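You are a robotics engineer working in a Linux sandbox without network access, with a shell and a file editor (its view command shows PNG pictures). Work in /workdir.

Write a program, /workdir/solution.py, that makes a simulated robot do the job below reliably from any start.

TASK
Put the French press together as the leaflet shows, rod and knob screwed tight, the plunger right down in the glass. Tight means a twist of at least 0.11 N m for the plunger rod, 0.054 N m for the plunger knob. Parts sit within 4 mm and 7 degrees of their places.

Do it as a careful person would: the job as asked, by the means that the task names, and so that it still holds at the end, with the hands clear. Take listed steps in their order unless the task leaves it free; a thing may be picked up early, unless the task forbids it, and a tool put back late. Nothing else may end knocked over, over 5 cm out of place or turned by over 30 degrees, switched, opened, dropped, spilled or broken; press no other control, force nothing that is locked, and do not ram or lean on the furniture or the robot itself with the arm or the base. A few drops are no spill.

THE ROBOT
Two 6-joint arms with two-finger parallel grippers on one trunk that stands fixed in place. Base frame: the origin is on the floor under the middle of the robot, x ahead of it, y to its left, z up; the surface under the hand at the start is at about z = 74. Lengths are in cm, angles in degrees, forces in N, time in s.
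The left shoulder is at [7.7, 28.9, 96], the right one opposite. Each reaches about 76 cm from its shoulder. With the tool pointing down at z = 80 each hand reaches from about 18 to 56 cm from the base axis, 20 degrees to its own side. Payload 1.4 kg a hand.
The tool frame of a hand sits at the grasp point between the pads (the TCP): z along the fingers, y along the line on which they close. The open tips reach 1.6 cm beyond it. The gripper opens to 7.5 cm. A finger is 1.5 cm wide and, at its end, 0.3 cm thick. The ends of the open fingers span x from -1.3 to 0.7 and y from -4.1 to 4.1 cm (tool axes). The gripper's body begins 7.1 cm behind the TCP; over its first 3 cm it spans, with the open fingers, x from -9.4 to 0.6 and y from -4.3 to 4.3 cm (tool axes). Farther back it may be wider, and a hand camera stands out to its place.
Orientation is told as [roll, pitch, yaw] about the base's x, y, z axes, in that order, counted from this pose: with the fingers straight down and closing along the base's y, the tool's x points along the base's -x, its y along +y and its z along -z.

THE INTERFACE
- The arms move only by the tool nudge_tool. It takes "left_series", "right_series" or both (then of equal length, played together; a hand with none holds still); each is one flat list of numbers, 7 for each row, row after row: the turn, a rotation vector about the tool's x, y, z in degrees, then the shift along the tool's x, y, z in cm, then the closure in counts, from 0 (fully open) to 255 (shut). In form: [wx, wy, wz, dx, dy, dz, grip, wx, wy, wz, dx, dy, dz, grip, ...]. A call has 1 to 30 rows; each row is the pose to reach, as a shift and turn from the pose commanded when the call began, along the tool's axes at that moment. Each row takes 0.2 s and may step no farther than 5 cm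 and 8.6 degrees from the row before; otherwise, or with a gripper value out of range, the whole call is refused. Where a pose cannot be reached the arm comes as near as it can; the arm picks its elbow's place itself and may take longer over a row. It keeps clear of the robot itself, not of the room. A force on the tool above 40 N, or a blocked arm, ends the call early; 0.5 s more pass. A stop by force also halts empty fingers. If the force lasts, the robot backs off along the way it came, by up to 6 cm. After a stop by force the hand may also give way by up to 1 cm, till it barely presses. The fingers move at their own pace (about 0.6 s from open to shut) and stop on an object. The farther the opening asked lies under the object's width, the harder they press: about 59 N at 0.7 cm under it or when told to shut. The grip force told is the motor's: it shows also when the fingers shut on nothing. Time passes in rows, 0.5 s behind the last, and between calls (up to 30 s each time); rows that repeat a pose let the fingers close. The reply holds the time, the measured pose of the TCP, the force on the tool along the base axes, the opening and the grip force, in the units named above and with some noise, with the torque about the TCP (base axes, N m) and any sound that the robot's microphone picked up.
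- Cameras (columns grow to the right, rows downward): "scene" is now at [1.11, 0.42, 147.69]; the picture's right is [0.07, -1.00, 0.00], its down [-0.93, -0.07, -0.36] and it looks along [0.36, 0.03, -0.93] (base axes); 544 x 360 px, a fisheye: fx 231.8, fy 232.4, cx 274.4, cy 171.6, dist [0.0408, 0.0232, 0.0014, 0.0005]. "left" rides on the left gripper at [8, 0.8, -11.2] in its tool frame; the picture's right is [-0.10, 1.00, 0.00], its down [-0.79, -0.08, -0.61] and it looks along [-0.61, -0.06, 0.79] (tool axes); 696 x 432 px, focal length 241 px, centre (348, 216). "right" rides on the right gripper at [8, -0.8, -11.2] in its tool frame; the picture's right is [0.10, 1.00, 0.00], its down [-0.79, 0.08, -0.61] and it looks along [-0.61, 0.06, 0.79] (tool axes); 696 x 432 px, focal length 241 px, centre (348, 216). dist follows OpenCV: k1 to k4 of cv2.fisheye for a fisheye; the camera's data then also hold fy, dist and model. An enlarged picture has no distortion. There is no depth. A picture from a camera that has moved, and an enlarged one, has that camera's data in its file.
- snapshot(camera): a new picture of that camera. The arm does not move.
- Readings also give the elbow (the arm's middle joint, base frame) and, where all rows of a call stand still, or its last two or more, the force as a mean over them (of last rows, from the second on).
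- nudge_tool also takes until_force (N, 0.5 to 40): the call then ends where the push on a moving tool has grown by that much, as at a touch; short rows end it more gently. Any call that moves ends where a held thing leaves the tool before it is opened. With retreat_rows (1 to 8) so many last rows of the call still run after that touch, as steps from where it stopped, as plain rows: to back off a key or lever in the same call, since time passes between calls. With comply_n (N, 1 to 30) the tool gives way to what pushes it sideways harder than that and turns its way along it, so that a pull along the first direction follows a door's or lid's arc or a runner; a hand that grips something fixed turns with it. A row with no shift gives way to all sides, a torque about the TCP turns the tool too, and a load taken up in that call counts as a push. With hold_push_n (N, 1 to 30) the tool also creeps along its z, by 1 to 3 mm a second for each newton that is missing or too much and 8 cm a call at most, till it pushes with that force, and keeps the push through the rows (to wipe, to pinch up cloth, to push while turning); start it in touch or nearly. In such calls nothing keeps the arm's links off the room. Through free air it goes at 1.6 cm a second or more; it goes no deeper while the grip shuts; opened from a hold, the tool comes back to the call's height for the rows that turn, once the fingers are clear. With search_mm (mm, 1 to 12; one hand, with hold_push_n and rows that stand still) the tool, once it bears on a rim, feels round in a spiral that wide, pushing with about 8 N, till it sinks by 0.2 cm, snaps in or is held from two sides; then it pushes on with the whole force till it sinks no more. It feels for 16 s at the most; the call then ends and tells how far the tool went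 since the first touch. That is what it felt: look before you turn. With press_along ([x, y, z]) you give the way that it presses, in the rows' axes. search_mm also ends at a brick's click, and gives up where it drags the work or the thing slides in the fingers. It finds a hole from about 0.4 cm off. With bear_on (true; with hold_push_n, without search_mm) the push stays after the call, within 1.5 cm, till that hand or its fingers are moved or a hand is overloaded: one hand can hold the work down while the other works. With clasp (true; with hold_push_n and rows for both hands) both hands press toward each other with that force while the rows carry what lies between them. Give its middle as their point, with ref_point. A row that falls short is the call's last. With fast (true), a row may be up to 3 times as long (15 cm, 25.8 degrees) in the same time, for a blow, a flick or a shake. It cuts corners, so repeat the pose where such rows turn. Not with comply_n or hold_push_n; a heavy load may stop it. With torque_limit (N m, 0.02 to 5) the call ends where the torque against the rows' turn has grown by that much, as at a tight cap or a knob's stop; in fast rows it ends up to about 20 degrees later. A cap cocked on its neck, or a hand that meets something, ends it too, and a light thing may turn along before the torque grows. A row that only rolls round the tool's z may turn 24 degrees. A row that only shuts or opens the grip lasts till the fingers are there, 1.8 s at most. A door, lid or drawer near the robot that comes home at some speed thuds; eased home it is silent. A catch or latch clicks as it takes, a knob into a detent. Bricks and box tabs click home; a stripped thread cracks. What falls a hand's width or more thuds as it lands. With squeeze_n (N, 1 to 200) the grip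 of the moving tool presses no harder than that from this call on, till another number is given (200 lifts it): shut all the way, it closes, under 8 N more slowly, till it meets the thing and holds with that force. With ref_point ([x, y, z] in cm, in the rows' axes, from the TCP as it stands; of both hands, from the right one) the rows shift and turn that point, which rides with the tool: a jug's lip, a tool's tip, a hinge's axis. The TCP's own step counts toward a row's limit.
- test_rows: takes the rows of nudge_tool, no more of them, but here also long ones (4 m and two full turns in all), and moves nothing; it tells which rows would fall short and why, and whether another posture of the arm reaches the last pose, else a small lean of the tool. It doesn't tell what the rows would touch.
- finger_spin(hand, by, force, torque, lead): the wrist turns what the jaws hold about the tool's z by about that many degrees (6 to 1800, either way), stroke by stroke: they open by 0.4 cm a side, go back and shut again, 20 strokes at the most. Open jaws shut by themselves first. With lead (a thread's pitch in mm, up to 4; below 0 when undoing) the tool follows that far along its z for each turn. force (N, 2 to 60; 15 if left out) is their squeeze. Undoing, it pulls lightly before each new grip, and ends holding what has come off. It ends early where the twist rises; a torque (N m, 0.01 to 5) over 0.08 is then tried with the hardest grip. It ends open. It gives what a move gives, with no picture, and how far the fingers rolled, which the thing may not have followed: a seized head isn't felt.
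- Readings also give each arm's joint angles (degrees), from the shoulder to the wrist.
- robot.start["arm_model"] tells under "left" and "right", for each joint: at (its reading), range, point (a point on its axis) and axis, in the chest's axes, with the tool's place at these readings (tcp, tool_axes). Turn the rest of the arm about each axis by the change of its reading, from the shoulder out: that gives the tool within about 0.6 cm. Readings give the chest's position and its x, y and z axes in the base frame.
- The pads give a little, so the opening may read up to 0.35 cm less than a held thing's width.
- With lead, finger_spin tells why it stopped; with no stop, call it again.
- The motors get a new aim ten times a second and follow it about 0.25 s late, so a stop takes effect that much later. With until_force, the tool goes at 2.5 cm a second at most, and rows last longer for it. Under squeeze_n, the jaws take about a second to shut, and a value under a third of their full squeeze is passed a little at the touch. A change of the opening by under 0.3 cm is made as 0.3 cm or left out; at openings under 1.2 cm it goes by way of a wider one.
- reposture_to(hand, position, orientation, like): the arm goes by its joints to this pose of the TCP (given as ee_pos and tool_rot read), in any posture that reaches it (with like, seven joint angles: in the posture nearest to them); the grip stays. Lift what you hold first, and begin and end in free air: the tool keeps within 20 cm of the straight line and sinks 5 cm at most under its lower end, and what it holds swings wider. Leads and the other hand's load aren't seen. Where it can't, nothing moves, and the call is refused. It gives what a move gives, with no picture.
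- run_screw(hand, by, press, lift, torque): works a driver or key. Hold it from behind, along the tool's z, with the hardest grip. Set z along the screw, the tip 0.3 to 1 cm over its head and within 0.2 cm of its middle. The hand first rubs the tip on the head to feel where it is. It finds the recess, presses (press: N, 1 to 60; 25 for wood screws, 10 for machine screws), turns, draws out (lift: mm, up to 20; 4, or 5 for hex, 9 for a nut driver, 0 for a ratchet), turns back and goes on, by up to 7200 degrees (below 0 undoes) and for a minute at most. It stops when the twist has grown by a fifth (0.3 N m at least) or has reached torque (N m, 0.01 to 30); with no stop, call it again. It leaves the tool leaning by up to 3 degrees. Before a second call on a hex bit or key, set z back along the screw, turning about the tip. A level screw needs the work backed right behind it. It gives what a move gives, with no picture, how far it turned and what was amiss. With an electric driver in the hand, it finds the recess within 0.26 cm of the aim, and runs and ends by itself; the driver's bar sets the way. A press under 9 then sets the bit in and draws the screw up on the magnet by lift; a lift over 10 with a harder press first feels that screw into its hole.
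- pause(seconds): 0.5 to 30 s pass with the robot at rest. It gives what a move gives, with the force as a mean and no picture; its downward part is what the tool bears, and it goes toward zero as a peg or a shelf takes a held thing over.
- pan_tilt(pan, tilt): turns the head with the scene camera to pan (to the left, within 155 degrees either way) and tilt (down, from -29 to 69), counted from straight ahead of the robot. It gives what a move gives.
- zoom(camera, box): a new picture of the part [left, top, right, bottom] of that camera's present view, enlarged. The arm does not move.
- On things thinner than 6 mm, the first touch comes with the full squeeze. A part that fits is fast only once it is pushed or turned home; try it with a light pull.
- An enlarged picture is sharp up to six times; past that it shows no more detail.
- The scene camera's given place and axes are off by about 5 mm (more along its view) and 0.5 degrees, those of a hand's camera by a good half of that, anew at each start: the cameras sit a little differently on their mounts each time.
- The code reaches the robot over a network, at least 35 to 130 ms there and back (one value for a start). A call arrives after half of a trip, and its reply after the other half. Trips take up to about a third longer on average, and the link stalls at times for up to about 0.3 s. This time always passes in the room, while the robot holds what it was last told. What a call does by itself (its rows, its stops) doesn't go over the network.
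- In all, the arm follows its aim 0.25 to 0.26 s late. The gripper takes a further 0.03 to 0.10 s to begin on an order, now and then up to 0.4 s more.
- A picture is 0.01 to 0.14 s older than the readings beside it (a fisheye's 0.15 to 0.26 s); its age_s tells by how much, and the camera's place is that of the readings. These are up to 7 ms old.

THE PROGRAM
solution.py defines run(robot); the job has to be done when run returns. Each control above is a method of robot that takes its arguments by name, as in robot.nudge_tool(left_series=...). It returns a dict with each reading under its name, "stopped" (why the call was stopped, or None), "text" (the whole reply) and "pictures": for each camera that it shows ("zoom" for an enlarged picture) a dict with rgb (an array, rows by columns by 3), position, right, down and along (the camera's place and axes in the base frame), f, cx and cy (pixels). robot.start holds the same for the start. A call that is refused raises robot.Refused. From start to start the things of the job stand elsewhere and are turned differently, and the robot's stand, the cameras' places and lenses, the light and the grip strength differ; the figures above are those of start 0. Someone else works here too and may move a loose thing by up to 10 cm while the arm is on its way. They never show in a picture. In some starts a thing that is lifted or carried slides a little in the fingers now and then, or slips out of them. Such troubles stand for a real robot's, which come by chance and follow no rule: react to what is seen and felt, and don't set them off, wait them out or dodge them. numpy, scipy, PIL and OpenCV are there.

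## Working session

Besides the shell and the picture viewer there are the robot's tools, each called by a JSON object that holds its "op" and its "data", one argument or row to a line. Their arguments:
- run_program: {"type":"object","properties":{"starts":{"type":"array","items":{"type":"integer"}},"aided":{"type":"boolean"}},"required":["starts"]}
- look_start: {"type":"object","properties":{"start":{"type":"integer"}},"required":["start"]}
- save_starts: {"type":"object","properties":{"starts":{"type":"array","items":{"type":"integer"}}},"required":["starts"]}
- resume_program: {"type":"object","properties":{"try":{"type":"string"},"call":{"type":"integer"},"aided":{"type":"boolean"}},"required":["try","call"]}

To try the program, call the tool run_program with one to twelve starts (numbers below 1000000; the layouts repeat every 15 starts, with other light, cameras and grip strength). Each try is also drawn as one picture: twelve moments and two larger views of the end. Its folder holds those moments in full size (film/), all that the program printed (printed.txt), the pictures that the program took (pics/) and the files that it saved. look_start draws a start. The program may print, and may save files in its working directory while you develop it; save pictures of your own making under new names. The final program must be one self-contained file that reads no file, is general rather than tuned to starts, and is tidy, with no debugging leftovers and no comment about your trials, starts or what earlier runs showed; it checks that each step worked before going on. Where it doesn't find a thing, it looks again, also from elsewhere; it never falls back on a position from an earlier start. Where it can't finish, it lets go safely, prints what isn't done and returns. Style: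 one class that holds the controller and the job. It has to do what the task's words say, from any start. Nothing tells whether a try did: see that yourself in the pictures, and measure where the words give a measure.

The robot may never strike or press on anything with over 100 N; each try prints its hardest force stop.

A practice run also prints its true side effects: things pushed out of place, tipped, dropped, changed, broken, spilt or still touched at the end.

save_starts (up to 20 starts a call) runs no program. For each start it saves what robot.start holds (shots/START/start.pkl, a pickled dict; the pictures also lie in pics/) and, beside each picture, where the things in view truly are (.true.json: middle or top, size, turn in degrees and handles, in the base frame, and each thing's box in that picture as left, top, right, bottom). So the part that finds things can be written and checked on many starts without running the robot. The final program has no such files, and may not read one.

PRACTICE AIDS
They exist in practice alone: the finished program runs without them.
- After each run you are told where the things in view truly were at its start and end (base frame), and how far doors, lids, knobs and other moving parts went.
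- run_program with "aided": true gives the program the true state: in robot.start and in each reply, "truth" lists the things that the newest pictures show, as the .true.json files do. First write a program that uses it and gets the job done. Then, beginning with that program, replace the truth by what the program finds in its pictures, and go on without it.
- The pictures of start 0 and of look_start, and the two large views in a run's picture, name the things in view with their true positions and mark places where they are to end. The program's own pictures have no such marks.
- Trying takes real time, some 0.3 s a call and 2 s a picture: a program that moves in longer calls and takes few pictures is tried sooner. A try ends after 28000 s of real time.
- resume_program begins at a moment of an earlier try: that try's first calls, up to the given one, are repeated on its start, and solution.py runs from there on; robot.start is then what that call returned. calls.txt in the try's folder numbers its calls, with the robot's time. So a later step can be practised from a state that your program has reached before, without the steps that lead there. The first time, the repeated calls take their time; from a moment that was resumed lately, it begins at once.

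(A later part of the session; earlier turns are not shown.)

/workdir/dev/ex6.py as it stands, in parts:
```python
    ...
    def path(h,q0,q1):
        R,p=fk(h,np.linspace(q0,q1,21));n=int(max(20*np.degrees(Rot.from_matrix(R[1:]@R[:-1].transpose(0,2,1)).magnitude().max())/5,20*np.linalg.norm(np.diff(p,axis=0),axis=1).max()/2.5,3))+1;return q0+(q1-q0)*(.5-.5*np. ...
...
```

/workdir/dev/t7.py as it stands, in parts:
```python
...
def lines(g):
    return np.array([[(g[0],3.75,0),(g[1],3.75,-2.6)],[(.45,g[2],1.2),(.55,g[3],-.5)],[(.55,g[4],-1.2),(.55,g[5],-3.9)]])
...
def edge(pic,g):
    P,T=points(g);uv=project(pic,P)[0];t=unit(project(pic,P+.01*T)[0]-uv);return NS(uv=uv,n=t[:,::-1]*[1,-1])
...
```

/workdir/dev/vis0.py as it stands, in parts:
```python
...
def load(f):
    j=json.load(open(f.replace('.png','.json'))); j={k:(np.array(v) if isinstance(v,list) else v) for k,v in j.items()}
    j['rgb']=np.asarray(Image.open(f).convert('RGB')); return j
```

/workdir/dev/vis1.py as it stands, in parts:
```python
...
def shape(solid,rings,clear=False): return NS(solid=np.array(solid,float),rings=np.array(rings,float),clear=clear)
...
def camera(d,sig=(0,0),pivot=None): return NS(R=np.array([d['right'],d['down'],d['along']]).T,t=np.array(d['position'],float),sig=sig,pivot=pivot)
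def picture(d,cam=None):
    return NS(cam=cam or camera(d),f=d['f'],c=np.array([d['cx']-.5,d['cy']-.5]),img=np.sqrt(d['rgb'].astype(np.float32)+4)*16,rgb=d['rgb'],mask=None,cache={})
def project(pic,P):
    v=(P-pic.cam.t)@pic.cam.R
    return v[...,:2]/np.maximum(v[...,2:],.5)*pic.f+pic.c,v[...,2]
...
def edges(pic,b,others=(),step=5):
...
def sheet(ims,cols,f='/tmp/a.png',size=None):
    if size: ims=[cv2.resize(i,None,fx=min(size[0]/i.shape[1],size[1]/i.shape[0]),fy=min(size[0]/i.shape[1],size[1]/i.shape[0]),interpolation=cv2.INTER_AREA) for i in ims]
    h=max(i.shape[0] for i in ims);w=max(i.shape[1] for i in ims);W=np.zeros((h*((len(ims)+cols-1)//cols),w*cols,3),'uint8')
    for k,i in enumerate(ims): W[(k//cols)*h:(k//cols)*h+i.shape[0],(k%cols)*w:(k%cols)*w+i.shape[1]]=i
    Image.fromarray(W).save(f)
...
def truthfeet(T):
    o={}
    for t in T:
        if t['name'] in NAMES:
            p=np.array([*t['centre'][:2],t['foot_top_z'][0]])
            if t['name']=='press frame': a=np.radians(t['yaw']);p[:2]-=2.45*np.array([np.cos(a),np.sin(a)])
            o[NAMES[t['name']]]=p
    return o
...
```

```bash
cd /workdir/dev; cat > t8.py <<'EOF'
for f in ('vis0','vis1','mot1'): exec(open(f+'.py').read())
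st=pickle.load(open('../shots/6/start.pkl','rb'));print(st['left_joint angles'],st['right_joint angles'],st['left_ee_pos'])
ims=[];L=[]
for s in (0,1,2,3,4,5,7):
    log=pickle.load(open(f'../runs/012_start{s}/log.pkl','rb'));T=[t['pictures']['zoom'] for t in log['tiles']]
    if s==0: print({k:v for k,v in T[0].items() if k!='rgb'},T[0]['rgb'].shape,[t['f'] for t in T])
    k=10;X,Y=np.meshgrid(np.arange(85,10,-1/k),np.arange(50,-58,-1/k),indexing='ij');P=np.stack([X,Y,X*0+74],-1);acc=0;W=0
    for d in T[:6]:
        pic=picture(d);uv=project(pic,P)[0].astype('float32');w=np.clip(np.minimum(uv,543-uv).min(-1),0,None)**2
        acc=acc+cv2.remap(d['rgb'],uv,None,cv2.INTER_CUBIC)*w[...,None];W=W+w
    im=(acc/(W[...,None]+1e-9));ims.append((255*(im/255)**.7).astype('uint8'));L.append(T[6]['rgb'])
sheet(ims[:4],2,size=(800,560));sheet(L,4,'/tmp/b.png',size=(400,400))
EOF
python3 t8.py
```

```text
[36.8, 2.2, 0.0, 90.0, 87.6, 90.1, 36.6] [30.2, 13.9, 0.0, 87.9, 78.0, 89.6, 30.1] [23.89, 13.37, 103.39]
{'position': array([  2.43,  -0.72, 148.88]), 'right': array([-0.102, -0.995,  0.   ]), 'down': array([-0.844,  0.086, -0.529]), 'along': array([ 0.526, -0.054, -0.849]), 'f': 968.2, 'cx': 570.8, 'cy': 33.2, 'age_s': 0.203} (544, 544, 3) [968.2, 1046.9, 969.9, 978.0, 1068.1, 979.9, 925.7]
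```

View /tmp/a.png

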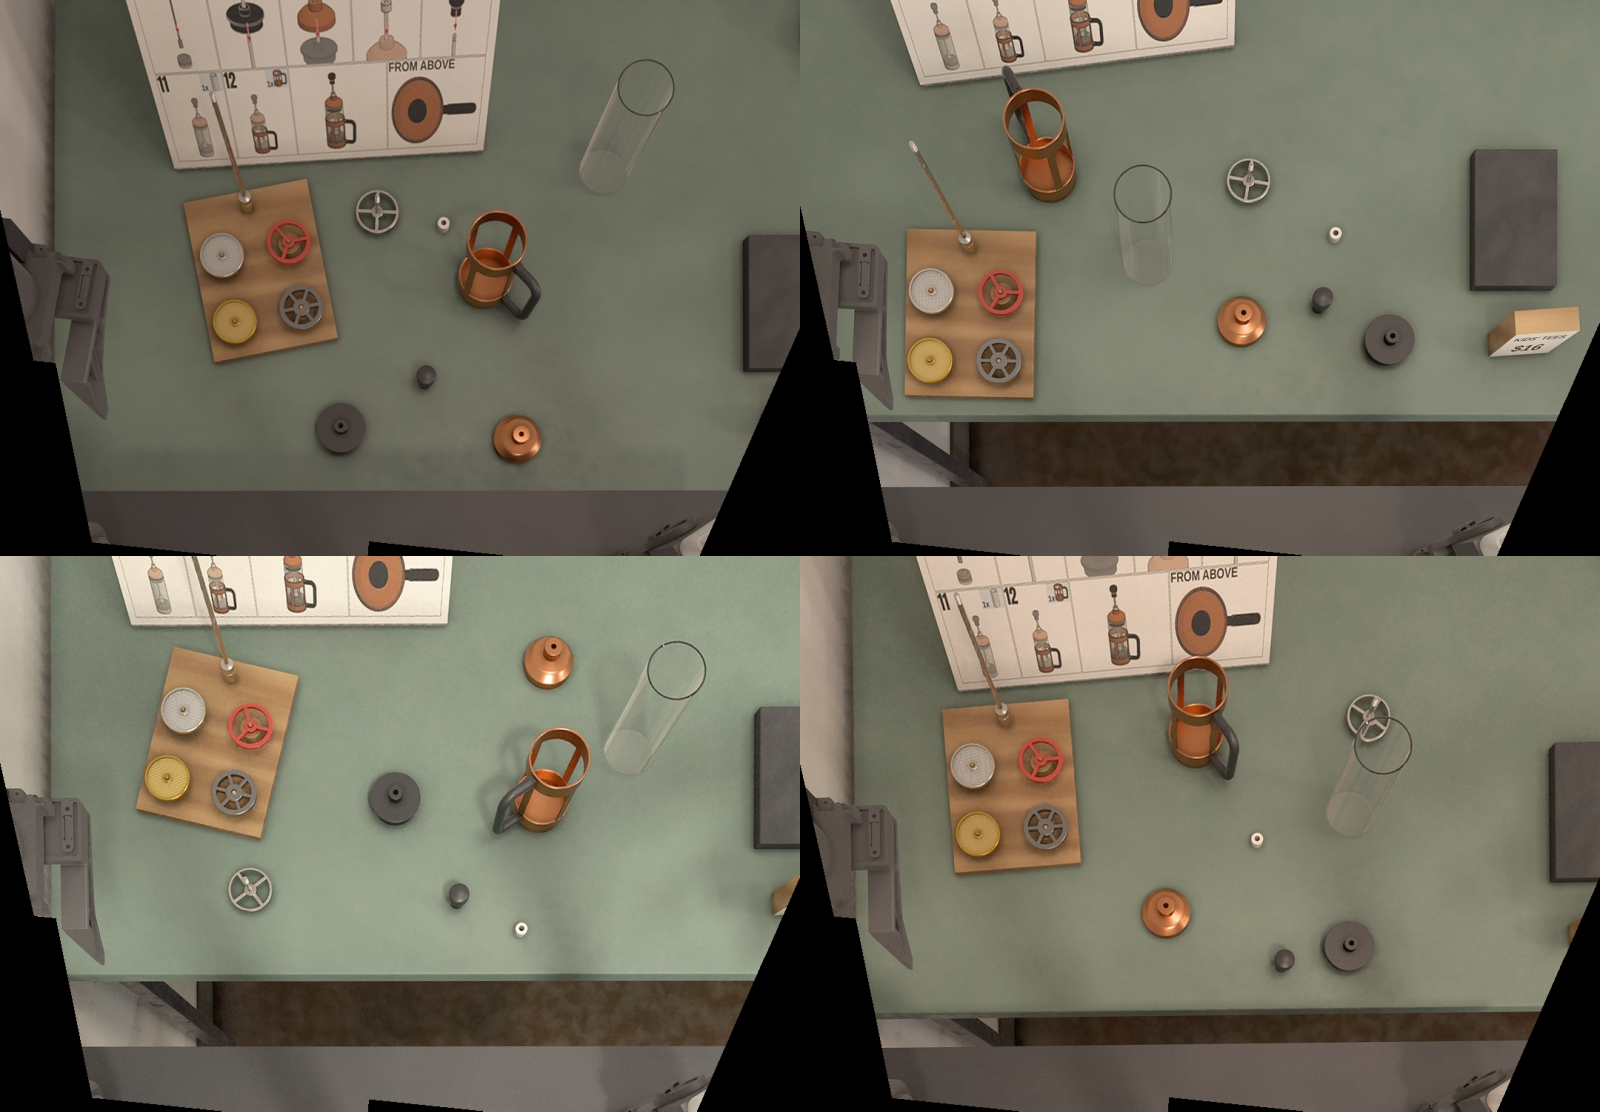

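View /tmp/b.png

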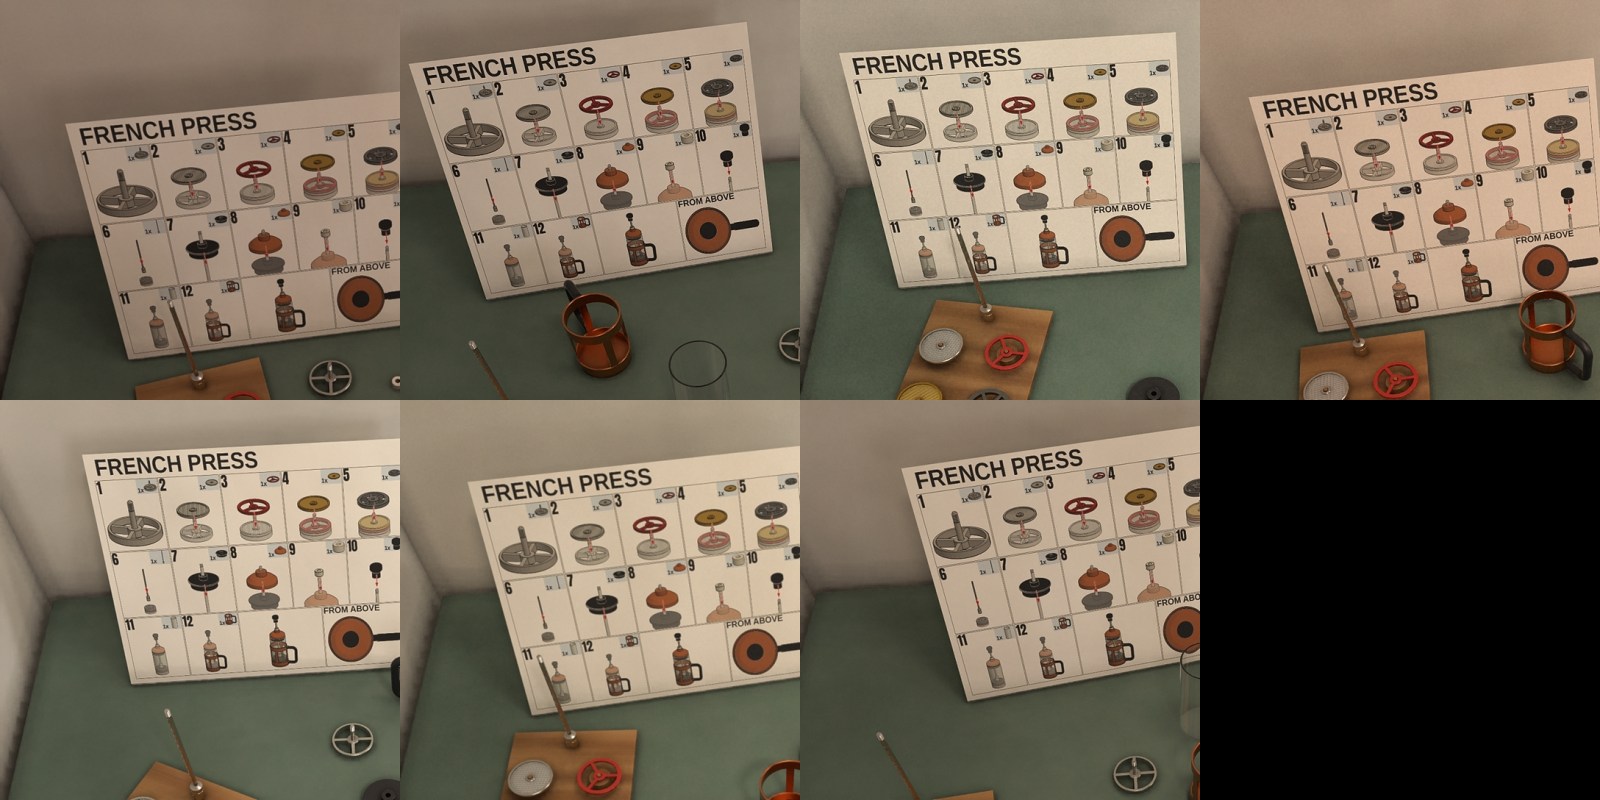

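```bash
mkdir -p /workdir/src; cd /workdir/src; cat > a_geo.py <<'EOF'
"""Put a French press together with two arms.

All parts are bodies of revolution. One Kalman filter holds their poses together with the
errors of the arms and cameras, and is updated by fitting the parts' edges to pictures.
Lengths are in cm and angles in degrees; poses are 4 x 4 matrices in the base frame.
"""
from itertools import product
from types import SimpleNamespace as Record

import cv2
import numpy as np
from scipy import ndimage
from scipy.spatial.transform import Rotation

TABLE = 74.0
BOARD = 74.8
PEDESTAL = 76.0

# The parts. outline: (radius, height) from the foot up. rings: circles that show as edges.
# paint: a circle on the surface with its colour as log(R/G), log(B/G), log(brightness/table).
# grip: (height, width) at which the fingers take it. foot: the height at which it is found.
EOF
cat > a_parts.py <<'EOF'
PARTS = {
    'cross plate': dict(
        outline=[(2.89, 0), (2.89, .75), (2.84, .8), (.3, .8), (.3, 3.47), (.17, 3.6)],
        rings=[(2.89, 0), (2.89, .75), (2.6, .8), (.75, .8), (.17, 3.6)],
        paint=(2.75, .8), colour=(0, 0, 0), grip=(2.9, .6), foot=TABLE),
    'silver mesh': dict(
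        outline=[(2.89, 0), (2.89, .35), (2.84, .4)],
        rings=[(2.89, .05), (2.89, .35), (2.6, .4), (.65, .35), (.35, .4)],
        paint=(1.7, .3), colour=(0, 0, 0), grip=(.2, 5.8), foot=PEDESTAL),
    'red spacer': dict(
        outline=[(2.89, 0), (2.89, .35), (2.84, .4)],
        rings=[(2.89, .05), (2.89, .35), (2.4, .4), (.7, .4), (.35, .4)],
        paint=(2.65, .4), colour=(0, 0, 0), grip=(.2, 5.8), foot=PEDESTAL),
    'gold mesh': dict(
        outline=[(2.89, 0), (2.89, .35), (2.84, .4)],
        rings=[(2.89, .05), (2.89, .35), (2.6, .4), (.65, .35), (.35, .4)],
        paint=(1.7, .3), colour=(0, 0, 0), grip=(.2, 5.8), foot=PEDESTAL),
    'spiral plate': dict(
        outline=[(2.89, 0), (2.89, .55), (2.84, .6)],
        rings=[(2.89, .05), (2.89, .55), (2.3, .6), (1.05, .6), (.35, .6)],
        paint=(2.6, .6), colour=(0, 0, 0), grip=(.3, 5.8), foot=PEDESTAL),
    'plunger rod': dict(
        outline=[(.8, 0), (.8, 2.15), (.3, 2.5), (.3, 16.57), (.17, 16.7)],
        rings=[(.8, 0), (.8, 1.4), (.8, 2.15), (.17, 16.7)],
        paint=(.55, 2.3), colour=(0, 0, 0), grip=(15, .6), foot=BOARD),
    'splash guard': dict(
        outline=[(2.9, 0), (2.9, 1.2), (3.29, 1.2), (3.29, 1.45), (.8, 1.5), (.8, 2.35), (.75, 2.4)],
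        rings=[(3.29, 1.45), (.8, 1.5), (.8, 2.35), (.34, 2.4)],
        paint=(2.3, 1.5), colour=(0, 0, 0), grip=(2, 1.6), foot=TABLE),
    'copper lid': dict(
        outline=[(3.24, 0), (3.24, .6), (2.4, 1.5), (1.1, 1.8), (1.1, 2.65), (1.05, 2.7)],
        rings=[(3.24, 0), (3.24, .6), (1.1, 1.8), (1.1, 2.65), (.34, 2.7)],
        paint=(2.3, 1.5), colour=(0, 0, 0), grip=(2.3, 2.2), foot=TABLE),
    'guide bush': dict(
        outline=[(.78, 0), (.78, .85), (.73, .9)],
        rings=[(.78, 0), (.78, .85), (.34, .9)],
        paint=(.56, .9), colour=(0, 0, 0), grip=(.6, 1.56), foot=TABLE),
    'plunger knob': dict(
        outline=[(.85, 0), (.85, 1.4), (1.33, 1.6), (1.33, 2.4), (1.2, 2.65), (.5, 3)],
        rings=[(.85, 0), (1.33, 1.6), (1.33, 2.4)],
        paint=(.8, 2.8), colour=(0, 0, 0), grip=(2, 2.66), foot=TABLE),
    'glass beaker': dict(
        outline=[(3.25, 0), (3.25, 12.2)],
        rings=[(3.25, 12.2), (3.05, 12.2), (3.2, .2)],
        paint=(1.5, .3), colour=(0, 0, 0), grip=(10.8, 6.5), foot=TABLE),
    'press frame': dict(
        outline=[(3.55, 0), (3.55, 1.9), (0, 1.9), (0, 7.4), (3.55, 7.4), (3.55, 8.8)],
        rings=[(3.55, 0), (3.55, 1.9), (3.55, 7.4), (3.55, 8.8), (3.35, 8.8)],
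        paint=(3.45, 8.8), colour=(0, 0, 0), grip=(8.1, 7.1), foot=TABLE),
}
EOF
cat > a_kin.py <<'EOF'

# The arms: link lengths, joint ranges and how far each joint trails its command.
UPPER_ARM, FOREARM, WRIST = 26.4, np.array([24.5, 0, 6.0]), 7.4
WRIST_TO_TCP = np.array([4.4, 0, 16.63])
JOINT_MIN = np.array([-148, -88, 2, -88, 2, -118.])
JOINT_MAX = np.array([173, 118, 175, 88, 178, 118.])
FRICTION_LAG = np.array([.23, .7, .4, .22, .33, .28])
BACKLASH = np.array([.15, .06, .01, .02, .04, .05])
TOOL_DOWN = np.diag([-1., 1, -1, 1])
OPEN = 7.5

# One finger in the tool frame, y counted from its pad: straight edges and corners of its hull.
FINGER_EDGES = np.array([[(-1.79, 0, 0), (-3.45, 0, -2.6)], [(.7, .23, 1.2), (.8, .45, -.5)],
                         [(.8, .53, -1.2), (.8, 1.65, -3.9)]])
FINGER_HULL = np.array([(-.5, 0, 1.6), (.5, 0, 1.6), (.5, .25, 1.6), (.8, .5, -1), (1.1, 2.5, -5.8),
                        (1.6, 2.6, -7.1), (1.6, 0, -7.1), (-7, 0, -7.1), (-7, 1.5, -7.1)])


class Trouble(Exception):
    """A step did not go as planned."""


def unit(v):
    return v / (np.linalg.norm(v, axis=-1, keepdims=True) + 1e-12)


def shift(v):
    v = np.asarray(v, float)
    T = np.broadcast_to(np.eye(4), v.shape[:-1] + (4, 4)).copy()
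    T[..., :3, 3] = v
    return T


def turn(axis, degrees):
    a = np.radians(degrees)
    T = shift(np.zeros(np.shape(a) + (3,)))
    i, j = (axis + 1) % 3, (axis + 2) % 3
    T[..., i, i] = T[..., j, j] = np.cos(a)
    T[..., j, i], T[..., i, j] = np.sin(a), -np.sin(a)
    return T


def motion(v):
    """The pose for a rotation vector and a shift, six numbers in a row."""
    v = np.asarray(v, float)
    T = shift(v[..., 3:])
    R = Rotation.from_rotvec(v[..., :3].reshape(-1, 3), degrees=True).as_matrix()
    T[..., :3, :3] = R.reshape(v.shape[:-1] + (3, 3))
    return T


def screw(T):
    """The inverse of motion()."""
    w = Rotation.from_matrix(T[..., :3, :3].reshape(-1, 3, 3)).as_rotvec(degrees=True)
    return np.concatenate([w.reshape(T.shape[:-2] + (3,)), T[..., :3, 3]], -1)


def inverse(T):
    return np.linalg.inv(T)


def carry(T, points):
    """Points (n x 3) seen from outside the frame or frames T."""
    return points @ np.swapaxes(T[..., :3, :3], -1, -2) + T[..., None, :3, 3]


def tool_pose(position, heading, lean=0):
    """The fingers point down, leaning ahead along the heading, and close on a level line."""
    return shift(position) @ turn(2, heading) @ turn(1, -np.asarray(lean)) @ TOOL_DOWN


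def shoulder(side):
    return np.array([6, 30 * side, 96.])


def forward(side, q):
    """The tool's pose at the joint angles q, and points along the arm."""
    T = shift(shoulder(side)) @ turn(2, -side * q[..., 0]) @ shift([2, 0, 0])
    joints = [T]
    for axis, angle, link in ((1, q[..., 1], [0, 0, UPPER_ARM]), (1, q[..., 2] - 90, FOREARM),
                              (1, q[..., 3] - 90, [0, 0, -WRIST])):
        joints.append(joints[-1] @ turn(axis, angle) @ shift(link))
    joints.append(joints[-1] @ shift([4.5, 0, 0]))
    tool = joints[3] @ turn(0, side * (q[..., 4] - 90)) @ turn(2, side * q[..., 5]) @ TOOL_DOWN
    return tool @ shift(WRIST_TO_TCP), np.stack([T[..., :3, 3] for T in joints], -2)


def backward(side, T):
    """The joint angles for tool poses; nan where the arm is too short."""
    wrist = T[..., :3, 3] - T[..., :3, :3] @ WRIST_TO_TCP - shoulder(side)
    azimuth = np.degrees(np.arctan2(wrist[..., 1], wrist[..., 0]))
    R = turn(2, -azimuth) @ T @ TOOL_DOWN
    pitch = np.arctan2(R[..., 0, 2], R[..., 2, 2])
    R = turn(1, -np.degrees(pitch)) @ R
    out = np.hypot(wrist[..., 0], wrist[..., 1]) + WRIST * np.sin(pitch) - 2
    up = wrist[..., 2] + WRIST * np.cos(pitch)
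    fore = np.linalg.norm(FOREARM)
    cosine = (out ** 2 + up ** 2 - UPPER_ARM ** 2 - fore ** 2) / (2 * UPPER_ARM * fore)
    bend = np.arccos(np.where(abs(cosine) < .985, cosine, np.nan))
    upper = np.arctan2(out, up) - np.arctan2(fore * np.sin(bend), UPPER_ARM + fore * np.cos(bend))
    elbow = bend - np.arctan2(FOREARM[0], FOREARM[2])
    q = np.stack([-side * np.radians(azimuth), upper, elbow, pitch - upper - elbow,
                  side * np.arctan2(-R[..., 1, 2], R[..., 2, 2]),
                  side * np.arctan2(-R[..., 0, 1], R[..., 0, 0])], -1)
    return np.degrees(q) + [0, 0, 90, 90, 90, 0]


def gravity_torque(side, q):
    """Roughly what each joint bears of the arm's weight, in N m."""
    tool, joints = forward(side, q[..., None, :] + np.vstack([np.zeros(6), .01 * np.eye(6)]))
    energy = joints[..., 2] @ [.6, 1.1, .9, 0, .4] + .9 * (tool @ [-4, 0, -9, 1])[..., 2]
    return .0981 * (energy[..., :1] - energy[..., 1:]) / np.radians(.01)


def hand_balls(side, opening):
    """Balls (x, y, z, radius) in the tool frame that fill the fingers, gripper and camera."""
    balls = []
    for z, back, front, r in ((1.35, -.2, .15, .25), (.7, -.8, .2, .3), (-.2, -1.5, .2, .4),
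                              (-1.4, -2.2, .1, .55), (-2.8, -3, 0, .75), (-4.3, -4.3, -.2, 1),
                              (-6.1, -8.2, -.4, 1.3)):
        for x in np.linspace(back, front, int((front - back) / (1.8 * r)) + 2):
            balls += [(x, s * (opening / 2 + r - .05), z, r) for s in (-1, 1)]
    balls += [(x, y, -8.7, 1.8) for x in np.linspace(-7.9, -.8, 4) for y in np.linspace(-3.4, 3.4, 4)]
    balls += [(-4.4, 0, -12, 3.3), (-4.4, 0, -16, 3.5), (8.6, .85 * side, -12.1, 2.1)]
    return np.array(balls + [(x, .6 * side, -12.2, 1) for x in np.arange(0, 7, 1.5)])


def link_balls(side, q):
    """Centres and radii of balls that fill the arm's links."""
    joints = forward(side, q)[1]
    along = [.3, .55, .8, 1, 1.2, 1.4, 1.6, 1.8, 2, 3, 4]
    blend = np.array([np.interp(along, range(5), row) for row in np.eye(5)]).T
    return blend @ joints, np.array([5, 5, 5, 5, 5.5, 5, 4.5, 4.5, 4.5, 4, 4])
EOF
cat > a_pic.py <<'EOF'


def project(pic, points):
    """Pixels and depths of points given in the camera's frame."""
    depth = points[..., 2]
    return points[..., :2] / np.maximum(depth, .5)[..., None] * pic.f + pic.centre, depth


def hidden(part, points, eye, margin):
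    """Which points the part covers from the eye, all in the part's frame."""
    rising = np.nonzero(np.diff(part.outline[:, 1]) > 1e-6)[0]
    (r0, z0), (r1, z1) = part.outline[rising].T, part.outline[rising + 1].T
    ray = unit(eye - points)
    height, rise = points[:, 2:], np.where(abs(ray[:, 2:]) < 1e-4, 1e-4, ray[:, 2:])
    run = np.linalg.norm(ray[:, :2], axis=1, keepdims=True) + 1e-6
    ends = (z0 - height) / rise, (z1 - height) / rise
    enter, leave = np.maximum(np.minimum(*ends), .04), np.maximum(*ends)
    nearest = -(points[:, :2] * ray[:, :2]).sum(1, keepdims=True) / run ** 2
    miss = np.maximum((points[:, :2] ** 2).sum(1, keepdims=True) - (nearest * run) ** 2, 0)
    slope = (r1 - r0) / (z1 - z0)
    skew = np.clip(slope * rise / run, -.9999, .9999)
    t = np.clip(nearest + skew * np.sqrt(miss / (1 - skew ** 2)) / run, enter, np.maximum(leave, enter))
    gap = np.sqrt(miss + ((t - nearest) * run) ** 2) - r0 - slope * (height + t * rise - z0)
    return ((leave > enter) & (gap < margin)).any(1)


def contour(part, eye, spacing):
    """Points and tangents on the part's rings and silhouette as seen from the eye."""
    if part.lines is not None:
        k = np.linspace(0, 1, 12)[:, None]
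        start, span = part.lines[:, :1], part.lines[:, 1:] - part.lines[:, :1]
        return (start + k * span).reshape(-1, 3), np.repeat(unit(span[:, 0]), len(k), 0)
    facing, distance = np.arctan2(eye[1], eye[0]), np.hypot(eye[0], eye[1]) + 1e-6
    points, tangents = [], []
    for r, z in part.rings:
        n = int(np.clip(2 * np.pi * r / spacing, 12, 70))
        a = facing + (np.arange(n) + .5) * 2 * np.pi / n
        points.append(np.c_[r * np.cos(a), r * np.sin(a), np.full(n, z)])
        tangents.append(np.c_[-np.sin(a), np.cos(a), np.zeros(n)])
    for (r0, z0), (r1, z1) in zip(part.outline, part.outline[1:]):
        if z1 - z0 < .1 or r0 == 0:
            continue
        cosine = (r0 + (r1 - r0) * (eye[2] - z0) / (z1 - z0)) / distance
        n = int(min((z1 - z0) * distance / np.linalg.norm(eye) / spacing, 40))
        if abs(cosine) < .97 and n > 0:
            for a in facing + np.arccos(cosine) * np.array([-1, 1]):
                low, high = (np.array([r * np.cos(a), r * np.sin(a), z]) for r, z in ((r0, z0), (r1, z1)))
                points.append(low + (np.arange(n)[:, None] + .5) / n * (high - low))
                tangents.append(np.tile(unit(high - low), (n, 1)))
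    points, tangents = np.vstack(points), np.vstack(tangents)
    seen = ~hidden(part, points, eye, -.012) | part.clear
    return points[seen], tangents[seen]


def edge_points(pic, part, T, blockers=(), step=5):
    """The visible edge points of a part at the pose T in the camera's frame.

    blockers are (part, pose) pairs that may stand in the way.
    """
    spacing = step * max((T @ [0, 0, part.height / 2, 1])[2], 4) / pic.f
    local, tangents = contour(part, inverse(T)[:3, 3], spacing)
    points = carry(T, local)
    uv, depth = project(pic, points)
    seen = (depth > 2) & (uv > 3).all(1) & (uv < np.array(pic.mask.shape[::-1]) - 4).all(1)
    if part.lines is None:
        seen[seen] = pic.mask[uv[seen, 1].astype(int), uv[seen, 0].astype(int)] == 0
        for other, pose in blockers:
            if other is not part and not other.clear and seen.any():
                back = inverse(pose)
                seen[seen] = ~hidden(other, carry(back, points[seen]), back[:3, 3], .03)
    plane = np.cross(tangents[seen] @ T[:3, :3].T, points[seen])
    plane /= np.linalg.norm(plane[:, :2], axis=1, keepdims=True) + 1e-9
    return Record(local=local[seen], uv=uv[seen], normal=plane[:, :2], plane=plane, depth=depth[seen])


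def edge_peaks(pic, edge, reach):
    """Offsets (pixels) along each point's normal, and how clearly an edge lies at each."""
    blur = .8 if reach <= 4 else 1.2 if reach <= 8 else 2.
    if blur not in pic.cache:
        image = cv2.GaussianBlur(pic.image, (0, 0), blur)
        grain = np.linalg.norm(image[::3, 2::3] - image[::3, :-2:3], axis=2) / 2
        pic.cache[blur] = image, 2.5 * np.percentile(grain[grain > 0], 35) + 1.5 / blur
    image, faint = pic.cache[blur]
    step = max(.5, reach / 12)
    offsets = np.arange(-reach - 2 * step, reach + 2.01 * step, step)
    across = offsets[None, :, None] * edge.normal[:, None]
    along = edge.normal[:, ::-1] * [1, -1] * 1.2 * blur
    profile = sum(cv2.remap(image, ((edge.uv + k * along)[:, None] + across).astype(np.float32), None,
                            cv2.INTER_CUBIC, borderMode=cv2.BORDER_REPLICATE) for k in range(-2, 3)) / 5
    slope = np.linalg.norm(profile[:, 2:] - profile[:, :-2], axis=2) / (2 * step)
    a, b, c = slope[:, :-2], slope[:, 1:-1], slope[:, 2:]
    place = offsets[2:-2] + step * np.clip(.5 * (a - c) / np.minimum(a - 2 * b + c, -1e-6), -.5, .5)
    clarity = b ** 2 / (b ** 2 + faint ** 2) * (.75 + .25 * b / (b + 4 * faint))
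    return place, np.where((b >= a) & (b > c), clarity, 0) ** 2


def edge_match(pic, uv, normal, shrink):
    """How well sets of pixels lie on edges with the given normals, give or take shrink pixels."""
    if ('match', shrink) not in pic.cache:
        image = cv2.GaussianBlur(pic.image, (0, 0), .5 * shrink + .3)[::shrink, ::shrink]
        gx, gy = cv2.Sobel(image, cv2.CV_32F, 1, 0) / 8, cv2.Sobel(image, cv2.CV_32F, 0, 1) / 8
        xx, xy, yy = (gx * gx).sum(2), (gx * gy).sum(2), (gy * gy).sum(2)
        power = xx + yy + 1e-6
        faint = 2.5 * np.sqrt(np.percentile(power, 50)) + 1.5
        ridge, maps = power / cv2.dilate(power, np.ones((3, 3))), []
        for a in np.arange(8) * np.pi / 8:
            g = (np.cos(a) ** 2 * xx + np.sin(2 * a) * xy + np.sin(a) ** 2 * yy).astype(np.float32)
            response = cv2.dilate((g / power) ** 4 * g / (g + faint ** 2) * ridge, np.ones((3, 3)))
            response -= .6 * cv2.blur(response, (15, 15))
            response[[0, -1]] = response[:, [0, -1]] = 0
            maps.append(response)
        pic.cache['match', shrink] = np.array(maps)
    maps = pic.cache['match', shrink]
    way = np.round(np.arctan2(normal[:, 1], normal[:, 0]) * 8 / np.pi).astype(int) % 8
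    u, v = (np.clip(uv[..., i] / shrink + .5, 0, maps.shape[2 - i] - 1).astype(int) for i in (0, 1))
    return maps[way, v, u].mean(-1)


def tint(pic, uv=None):
    """log(R/G), log(B/G) and the log of the brightness over the picture's median, at pixels."""
    if 'tint' not in pic.cache:
        red, green, blue = np.log(cv2.GaussianBlur(pic.rgb.astype(np.float32), (0, 0), 1) + 6).transpose(2, 0, 1)
        light = (red + green + blue) / 3
        pic.cache['tint'] = np.dstack([red - green, blue - green, light - np.median(light[pic.mask == 0])])
    image = pic.cache['tint']
    if uv is None:
        return image
    u, v = (np.clip(uv[..., i] + .5, 0, image.shape[1 - i] - 1).astype(int) for i in (0, 1))
    return image[v, u]


def circle(radius, height, n=12):
    a = np.arange(n) * 2 * np.pi / n
    return np.c_[radius * np.cos(a), radius * np.sin(a), np.full(n, height)]


def grid(*axes):
    return np.stack(np.meshgrid(*axes, indexing='ij'), -1).reshape(-1, len(axes))


def camera_pose(data):
    T = shift(data['position'])
    T[:3, :3] = Rotation.from_matrix(np.array([data['right'], data['down'], data['along']]).T).as_matrix()
    return T


def fisheye_pixel(data, point):
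    x, y, z = carry(inverse(camera_pose(data)), np.array([point], float))[0]
    off = np.hypot(x, y) + 1e-9
    angle = np.arctan2(off, z)
    angle *= 1 + sum(k * angle ** (2 * i + 2) for i, k in enumerate(data['dist']))
    return np.array([data['cx'] + data['f'] * angle * x / off, data['cy'] + data['fy'] * angle * y / off])
EOF
```

```text
(no output)
```

```bash
cd /workdir/src; cat > b_est.py <<'EOF'


class FrenchPress:
    """The controller and the job."""

    def __init__(self, robot):
        self.robot = robot
        self.x, self.P = np.zeros(0), np.zeros((0, 0))
        self.scene = self.add_node('scene', None, np.eye(4), [.5, .5, .5, .4, .4, .7, LENS])
        self.left, self.right = self.arms = [self.add_arm('left', 1), self.add_arm('right', -1)]
        self.parts = {name: self.add_part(name, **data) for name, data in PARTS.items()}

    # ---- The state: every camera and part is a node that hangs on an arm, a part or the room.

    def allot(self, mean, sigma):
        n = len(self.x)
        self.x = np.r_[self.x, mean]
        self.P = np.pad(self.P, (0, len(sigma)))
        self.P[n:, n:] = np.diag(np.square(sigma))
        return slice(n, len(self.x))

    def add_node(self, name, parent, rest, sigma):
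        return Record(name=name, parent=parent, rest=rest, pivot=0, slot=self.allot(np.zeros(len(sigma)), sigma))

    def add_part(self, name, outline, rings, **data):
        part = self.add_node(name, None, np.eye(4), np.zeros(6))
        vars(part).update(data, outline=np.array(outline, float), rings=rings, lines=None, found=False,
                          height=outline[-1][1], radius=max(outline)[0], clear=name == 'glass beaker')
        return part

    def add_arm(self, name, side):
        """An arm's errors: joint zeros, sag under gravity, and the seat of its shoulder."""
        arm = Record(name=name, side=side, slack=np.zeros(6), held=None, opening=OPEN, closure=0)
        arm.zeros = self.allot([0, .3, .2, 0, 0, 0], [.3, .5, .6, 4.5, 3.5, 5])
        arm.sag = self.allot([0, .055, 0, .3, .6, 0], [0, .02, .05, .3, .5, 0])
        arm.seat = self.allot([0, -1.25, 0, 0, 0, -.55], [.2, .4, .3, .5, .4, .3])
        coupling = np.eye(len(self.x))
        coupling[arm.seat.start + 3, arm.zeros.start + 3] = .37
        self.P = coupling @ self.P @ coupling.T
        self.read_joints(arm, self.robot.start)
        mount = inverse(forward(side, arm.q)[0]) @ camera_pose(self.robot.start['pictures'][name])
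        arm.camera = self.add_node(name, arm, mount, [.25, .25, .25, .18, .18, .35, LENS])
        arm.fingers = self.add_node('fingers', arm, np.eye(4), np.zeros(6))
        edges = FINGER_EDGES + [0, OPEN / 2, 0]
        vars(arm.fingers).update(lines=np.vstack([edges, edges * [1, -1, 1]]), height=0)
        return arm

    def read_joints(self, arm, reply):
        """Take the joint readings, refined by the finer reading of the tool's position."""
        q = np.array(reply[arm.name + '_joint angles'])[[0, 1, 3, 4, 5, 6]]
        places = forward(arm.side, q + np.vstack([np.zeros(6), .01 * np.eye(6)]))[0][:, :3, 3]
        rate = 100 * (places[1:] - places[0])
        arm.q = q + rate @ np.linalg.solve(rate.T @ rate + .25 * np.eye(3), reply[arm.name + '_ee_pos'] - places[0])
        arm.opening = reply[arm.name + '_grip_width']

    def seat_error(self, arm, x):
        origin = shift(shoulder(arm.side))
        return origin @ motion(x[..., arm.seat]) @ inverse(origin)

    def joint_error(self, arm, q, x):
        return x[..., arm.zeros] + x[..., arm.sag] * gravity_torque(arm.side, q)

    def pose(self, node, x=None):
        """Where a tool, camera or part truly is, for the present state or for the states x."""
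        x = self.x if x is None else x
        if node is None:
            return np.eye(4)
        if node is self.left or node is self.right:
            q = node.q + node.slack + self.joint_error(node, node.q, x)
            return self.seat_error(node, x) @ forward(node.side, q)[0]
        error = x[..., node.slot]
        T = self.pose(node.parent, x) @ node.rest @ motion(error[..., :6]) @ shift([0, 0, -node.pivot])
        if error.shape[-1] > 6:
            T[..., :2] /= 1 + error[..., 6, None, None]
        return T

    def place(self, node):
        return self.pose(node)[:3, 3]

    def hang(self, part, parent, T, sigma, pivot=0):
        """From now on the part goes with the parent; T is its pose relative to it."""
        part.parent, part.rest, part.pivot, part.found = parent, T @ shift([0, 0, pivot]), pivot, True
        self.x[part.slot] = self.P[part.slot] = self.P[:, part.slot] = 0
        self.doubt(part.slot, sigma)

    def stand(self, part, position, sigma):
        self.hang(part, None, shift(position), [0, 0, 0, sigma, sigma, .01])

    def doubt(self, slot, sigma):
        self.P[slot, slot] += np.diag(np.square(sigma))

    def known(self):
        return [part for part in self.parts.values() if part.found]

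    def state_axes(self):
        """The state's independent errors, one standard deviation in each row."""
        variances, vectors = np.linalg.eigh(self.P)
        keep = variances > 1e-11
        return (vectors[:, keep] * np.sqrt(variances[keep])).T

    # ---- Pictures

    def picture(self, camera, data, swing=np.eye(4)):
        """Wrap a pinhole picture and mask what the arms cover in it."""
        rgb = data['rgb']
        pic = Record(camera=camera, swing=swing, rgb=rgb, image=16 * np.sqrt(rgb.astype(np.float32) + 4),
                     f=data['f'], centre=np.array([data['cx'], data['cy']]) - .5, cache={},
                     mask=(rgb.max(2) == 0).astype(np.uint8))
        pic.mask = cv2.dilate(cv2.erode(pic.mask, np.ones((7, 7))), np.ones((15, 15)))
        eye = self.eye(pic)
        for arm in self.arms:
            tool = eye @ self.pose(arm)
            margin = .1 if camera is arm.camera else .3
            finger = (FINGER_HULL[:, None] + margin * grid(*[[-1, 1]] * 3)).reshape(-1, 3) + [0, arm.opening / 2, 0]
            rack = grid([-1, 1.9], [-6.5, 6.5], [-6.4, -11])
            for corners in finger, finger * [1, -1, 1], rack:
                uv, depth = project(pic, carry(tool, corners))
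                if depth.min() > 1:
                    cv2.fillConvexPoly(pic.mask, cv2.convexHull(uv.astype(np.int32)), 1)
            if camera is not arm.camera:
                centres, radii = self.balls(arm, arm.q[None], self.pose(arm)[None], arm.opening)
                uv, depth = project(pic, carry(eye, centres[0]))
                for (u, v), z, r in zip(uv, depth, radii):
                    if z > 2 * r > 1.9:
                        cv2.circle(pic.mask, (int(u), int(v)), int(1.15 * pic.f * (r + .3) / z), 1, -1)
        return pic

    def balls(self, arm, q, tools, opening):
        hand = hand_balls(arm.side, opening)
        centres, radii = link_balls(arm.side, q)
        return np.concatenate([carry(tools, hand[:, :3]), centres], 1), np.r_[hand[:, 3], radii]

    def eye(self, pic, x=None):
        """Takes base coordinates to those of the picture's camera."""
        return inverse(self.pose(pic.camera, x) @ pic.swing)

    def edges(self, pic, parts, x=None, step=5):
        eye = self.eye(pic, x)
        blockers = [(part, eye @ self.pose(part, x)) for part in self.known()]
        return [edge_points(pic, part, eye @ self.pose(part, x), blockers, step) for part in parts]

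    def sweep(self, pic, parts):
        """The state, within its three most telling errors, that lays the parts best on edges."""
        edges = self.edges(pic, parts, step=8)
        normal = np.vstack([edge.normal for edge in edges])
        if len(normal) < 8:
            return self.x
        some = slice(None, None, len(normal) // 250 + 1)

        def pixels(x):
            eye = self.eye(pic, x)
            points = [carry(eye @ self.pose(part, x), edge.local) for part, edge in zip(parts, edges)]
            return project(pic, np.concatenate(points, -2)[..., some, :])[0]

        axes = self.state_axes()
        moves = (pixels(self.x + .01 * axes) - pixels(self.x)).reshape(len(axes), -1) / .01
        mix, sigma, _ = np.linalg.svd(moves / np.sqrt(moves.shape[1] / 2), full_matrices=False)
        sigma = sigma[:3] + 1e-6
        ways = mix[:, :3].T @ axes / sigma[:, None]
        best, span = np.zeros(3), 3 * sigma
        while span.max() > 4:
            step = max(span.max() / 10, 1.5)
            trials = best + step * grid(*[np.arange(-k, k + 1) for k in np.round(span / step)])
            score = edge_match(pic, pixels(self.x + trials @ ways), normal[some], int(.7 * step + .5))
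            best = trials[np.argmax(score * (1 - .015 * ((trials / sigma) ** 2).sum(1)))]
            span = np.minimum(span, 2 * step)
        return self.x + best @ ways

    def fit(self, pic, parts, guess):
        """An iterated Kalman update on the parts' edges: state, covariance and each part's score.

        The score is the share of a part's visible outline that was met; nan if too little shows.
        """
        axes = self.state_axes()
        n = len(axes)
        z = np.linalg.lstsq(axes.T, guess - self.x, rcond=None)[0]
        fine = max(1, pic.f / 700) if pic.camera is not self.scene else 1
        for reach in fine * np.array([6, 4, 2.5]):
            x = self.x + (z + np.vstack([np.zeros(n), .001 * np.eye(n)])) @ axes
            eye, rows = self.eye(pic, x), []
            for i, (part, edge) in enumerate(zip(parts, self.edges(pic, parts, x[0]))):
                if len(edge.uv) >= 10:
                    T = eye @ self.pose(part, x)
                    lever = (edge.plane * (pic.f / edge.depth)[:, None])[:, :, None] * np.pad(
                        edge.local, ((0, 0), (0, 1)), constant_values=1)[:, None]
                    rate = lever.reshape(-1, 12) @ (T[1:, :3] - T[0, :3]).reshape(n, 12).T / .001
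                    noise = np.hypot(.5, .015 * pic.f / edge.depth)
                    rows.append((rate, *edge_peaks(pic, edge, reach), noise, np.full(len(noise), i)))
            if not rows:
                return self.x, self.P, np.full(len(parts), np.nan)
            offsets = np.vstack([row[1] for row in rows])
            rate, clarity, noise, owner = (np.concatenate([row[i] for row in rows]) for i in (0, 2, 3, 4))
            share = np.minimum(1, 25 / np.bincount(owner)[owner])
            step = np.zeros(n)
            for width in reach * np.array([.6, .6, .5, .5, .4, .4, .33, .33]):
                pull = clarity * np.exp(-.5 * ((offsets - (rate @ step)[:, None]) / width) ** 2)
                total = pull.sum(1)
                weight = share * total / (total + .25) / np.maximum(noise, .6 * width) ** 2
                information = rate.T @ (rate * weight[:, None]) + np.eye(n)
                step = np.linalg.solve(information, rate.T @ (weight * (pull * offsets).sum(1) / (total + 1e-9)) - z)
            z = z + step
        hit = np.sqrt(clarity * np.exp(-((offsets - (rate @ step)[:, None]) / (2.4 * noise[:, None])) ** 2)).max(1)
        scores = np.array([hit[owner == i].mean() if i in owner else np.nan for i in range(len(parts))])
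        return self.x + z @ axes, axes.T @ np.linalg.solve(information, axes), scores

    def observe(self, pic, parts):
        """Update the state from those parts that show where expected; returns all their scores."""
        x, P, scores = self.fit(pic, parts, self.sweep(pic, parts))
        good = [part for part, score in zip(parts, scores) if score > SEEN]
        if good and (scores <= SEEN).any():
            x, P, _ = self.fit(pic, good, x)
        if good:
            self.x, self.P = x, (P + P.T) / 2
        return dict(zip((part.name for part in parts), scores))

    def colour_miss(self, pic, part, T):
        """How far the colour on the part, at poses T in the camera's frame, is from its own."""
        colour = np.median(tint(pic, project(pic, carry(T, circle(*part.paint)))[0]), -2)
        return np.linalg.norm((colour - part.colour) * COLOUR_WEIGHT, axis=-1)

    def find(self, pic, part, region):
        """Search the region (two corners) for a standing part, and take it into the state."""
        eye = self.eye(pic)
        others = [other for other in self.known() if other is not part]
        blockers = [(other, eye @ self.pose(other)) for other in others]
        places, scores = [], []
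        for middle in grid(*[np.arange(low + 4, high + 4, 8) for low, high in np.transpose(region)], [part.foot]):
            edge = edge_points(pic, part, eye @ shift(middle), step=7)
            if len(edge.uv) < 10:
                continue
            some = slice(None, None, len(edge.uv) // 60 + 1)
            shrink = int(np.clip(.25 * pic.f / edge.depth.mean() + .5, 1, 6))
            spots = middle + grid(np.arange(-4, 4, .3), np.arange(-4, 4, .3), [0])
            for other in others:
                spots = spots[np.linalg.norm((spots - self.place(other))[:, :2], axis=1) > other.radius + part.radius]
            T = eye @ shift(spots)
            score = edge_match(pic, project(pic, carry(T, edge.local[some]))[0], edge.normal[some], shrink)
            places.append(spots)
            scores.append(score - .25 * np.minimum(self.colour_miss(pic, part, T), 1))
        if not places:
            return False
        places, scores, best = np.vstack(places), np.concatenate(scores), None
        for _ in range(3):
            spot = places[scores.argmax()]
            scores[np.linalg.norm(places - spot, axis=1) < 2] = -1
            self.stand(part, spot, 1.5)
            x, P, (score,) = self.fit(pic, [part], self.x)
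            miss = self.colour_miss(pic, part, self.eye(pic, x) @ self.pose(part, x))
            part.log = getattr(part, 'log', []) + [(spot, score, miss)]
            if score > SEEN and miss < 1 and (best is None or score - .4 * miss > best[0]):
                best = score - .4 * miss, spot, x, P
        part.found = best is not None
        if best:
            self.stand(part, best[1], 1.5)
            self.x, self.P = best[2:]
        return part.found

    def overhead(self, tiles):
        """Join enlarged scene pictures into one that looks straight down on the table."""
        given = self.scene.rest = camera_pose(tiles[0])
        cells = grid(FAR - np.arange(88 * PER_CM) / PER_CM, LEFT - np.arange(108 * PER_CM) / PER_CM, [TABLE])
        points = carry(inverse(given), cells).reshape(88 * PER_CM, -1, 3)
        total, weights = 0, 1e-9
        for tile in tiles:
            uv = (points[..., :2] / points[..., 2:] * tile['f'] + [tile['cx'] - .5, tile['cy'] - .5]).astype(np.float32)
            weight = np.minimum(uv, np.array(tile['rgb'].shape[1::-1]) - 1 - uv).min(-1, keepdims=True).clip(0) ** 4
            total, weights = total + weight * cv2.remap(tile['rgb'], uv, None, cv2.INTER_CUBIC), weights + weight
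        position = given[:3, 3]
        view = dict(rgb=np.round(total / weights).astype(np.uint8), f=PER_CM * (position[2] - TABLE),
                    cx=PER_CM * (LEFT - position[1]) + .5, cy=PER_CM * (FAR - position[0]) + .5)
        return self.picture(self.scene, view, inverse(given) @ shift(position) @ turn(2, 90) @ TOOL_DOWN)
EOF
cat > a_const.py <<'EOF'
COLOUR_WEIGHT = np.array([1.6, 1.6, .8])
SEEN = .5
LENS = .01
WORKSPACE = np.array([(18, -48), (80, 38)])
FAR, LEFT, PER_CM = 100, 50, 10
EOF
cat > ../dev/h.py <<'EOF'
import pickle,json,glob,time,sys
from PIL import Image
def build(*extra): return ''.join(open(f'/workdir/src/{f}.py').read() for f in ('a_geo','a_parts','a_const','a_kin','a_pic','b_est')+extra)
import os
exec(build(*[f for f in ('c_mot','d_job') if os.path.exists(f'/workdir/src/{f}.py')]))
np.set_printoptions(precision=2,suppress=True,linewidth=170)
def feet(T):
    o={}
    for t in T:
        if t['name'] in PARTS:
            p=np.array([*t['centre'][:2],t['foot_top_z'][0]])
            if t['name']=='press frame': a=np.radians(t['yaw']);p[:2]-=2.45*np.array([np.cos(a),np.sin(a)])
            o[t['name']]=p
    return o
def truth_of(s): return feet([t for f in glob.glob(f'/workdir/shots/{s%15}/pics/*.true.json') for t in json.load(open(f))['things']])
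def draw(J,pic,parts=None,s=1,g=.65,crop=False):
    im=cv2.resize((255*(pic.rgb/255.)**g).astype('uint8'),None,fx=s,fy=s,interpolation=cv2.INTER_CUBIC);U=[]
    m=cv2.resize(pic.mask,None,fx=s,fy=s)>0;im[m,2]=np.minimum(im[m,2],215)+40
    for e in J.edges(pic,parts or J.known()):
        uv=(e.uv+.5)*s-.5;U.append(uv)
        for u,v in uv: cv2.circle(im,(int(u*16),int(v*16)),12,(0,255,255),-1,cv2.LINE_AA,4)
    if crop:
        U=np.vstack(U);a=np.maximum(U.min(0)-20,0).astype(int);c=(U.max(0)+20).astype(int);im=im[a[1]:c[1],a[0]:c[0]]
    return im
def sheet(ims,cols,f='/tmp/a.png',size=None):
    if size: ims=[cv2.resize(i,None,fx=min(size[0]/i.shape[1],size[1]/i.shape[0]),fy=min(size[0]/i.shape[1],size[1]/i.shape[0]),interpolation=cv2.INTER_AREA) for i in ims]
    h=max(i.shape[0] for i in ims);w=max(i.shape[1] for i in ims);W=np.zeros((h*((len(ims)+cols-1)//cols),w*cols,3),'uint8')
    for k,i in enumerate(ims): W[(k//cols)*h:(k//cols)*h+i.shape[0],(k%cols)*w:(k%cols)*w+i.shape[1]]=i
    Image.fromarray(W).save(f)
def parked(J):
    for a,p,hd in ((J.left,[22,29,98],0),(J.right,[18,-49,98],-60)): a.q=backward(a.side,tool_pose(p,hd))
EOF
cd ../dev; cat > u1.py <<'EOF'
exec(open('h.py').read())
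C={n:[] for n in PARTS};ims=[]
for s in (0,1,2,3,4,5,7):
    log=pickle.load(open(f'../runs/012_start{s}/log.pkl','rb'));J=FrenchPress(Record(start=log['start']));parked(J)
    t=time.time();pic=J.overhead([t['pictures']['zoom'] for t in log['tiles'][:6]]);F=truth_of(s)
    for n,p in J.parts.items(): J.stand(p,F[n],.04)
    t1=time.time();sc=J.observe(pic,J.known());print(s,np.array(list(sc.values())),J.x[:7].round(3).tolist(),'%.1f %.1f'%(t1-t,time.time()-t1))
    for n,p in J.parts.items(): C[n].append(np.median(tint(pic,project(pic,carry(J.eye(pic)@J.pose(p),circle(*p.paint)))[0]),0))
    if s==3: sheet([draw(J,pic,s=2)[200:1500,150:1700]],1)
for n in C: print(n,np.mean(C[n],0),np.std(C[n],0))
EOF
python3 u1.py
```

```text
0 [0.85 0.77 0.8  0.82 0.79 0.78 0.8  0.84 0.88 0.74 0.73 0.76] [0.019, -0.101, 0.133, 0.034, -0.367, -0.43, -0.006] 0.5 0.3
1 [0.88 0.81 0.83 0.83 0.82 0.75 0.84 0.83 0.9  0.71 0.72 0.73] [-0.153, 0.147, 0.006, 0.255, 0.341, -0.128, 0.005] 0.5 0.3
2 [0.86 0.77 0.82 0.8  0.82 0.8  0.82 0.77 0.89 0.75 0.72 0.75] [-0.46, -0.292, 0.154, 0.043, -0.412, 0.111, 0.005] 0.5 0.3
3 [0.8  0.78 0.81 0.81 0.81 0.79 0.81 0.82 0.9  0.76 0.68 0.72] [-0.252, -0.091, 0.691, -0.182, -0.178, -0.255, -0.002] 0.4 0.3
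4 [0.85 0.79 0.84 0.83 0.82 0.77 0.83 0.81 0.9  0.75 0.7  0.75] [0.461, -0.374, 0.145, -0.465, -0.07, -0.019, 0.003] 0.5 0.3
5 [0.84 0.77 0.81 0.79 0.79 0.79 0.82 0.85 0.88 0.76 0.72 0.78] [-0.012, 0.116, -0.029, 0.322, -0.482, 0.076, -0.001] 0.5 0.3
7 [0.85 0.78 0.84 0.82 0.8  0.72 0.83 0.84 0.86 0.73 0.7  0.73] [-0.102, -0.44, 0.171, 0.21, -0.011, -0.056, 0.004] 0.5 0.3
cross plate [ 0.08 -0.15  0.27] [0.03 0.01 0.07]
silver mesh [ 0.11 -0.13  0.38] [0.03 0.01 0.04]
red spacer [ 1.11 -0.23 -0.25] [0.03 0.02 0.02]
gold mesh [ 0.28 -0.72  0.14] [0.03 0.02 0.07]
spiral plate [ 0.11 -0.12 -0.12] [0.03 0.02 0.08]
plunger rod [ 0.14 -0.18  0.18] [0.03 0.02 0.03]
splash guard [ 0.11 -0.1  -0.56] [0.03 0.01 0.09]
copper lid [ 0.57 -0.56 -0.16] [0.05 0.04 0.07]
guide bush [ 0.08 -0.13  0.77] [0.04 0.02 0.03]
plunger knob [ 0.11 -0.1  -0.65] [0.03 0.01 0.03]
glass beaker [ 0.01 -0.18  0.01] [0.03 0.01 0.03]
press frame [ 0.49 -0.45 -0.13] [0.06 0.04 0.06]
```

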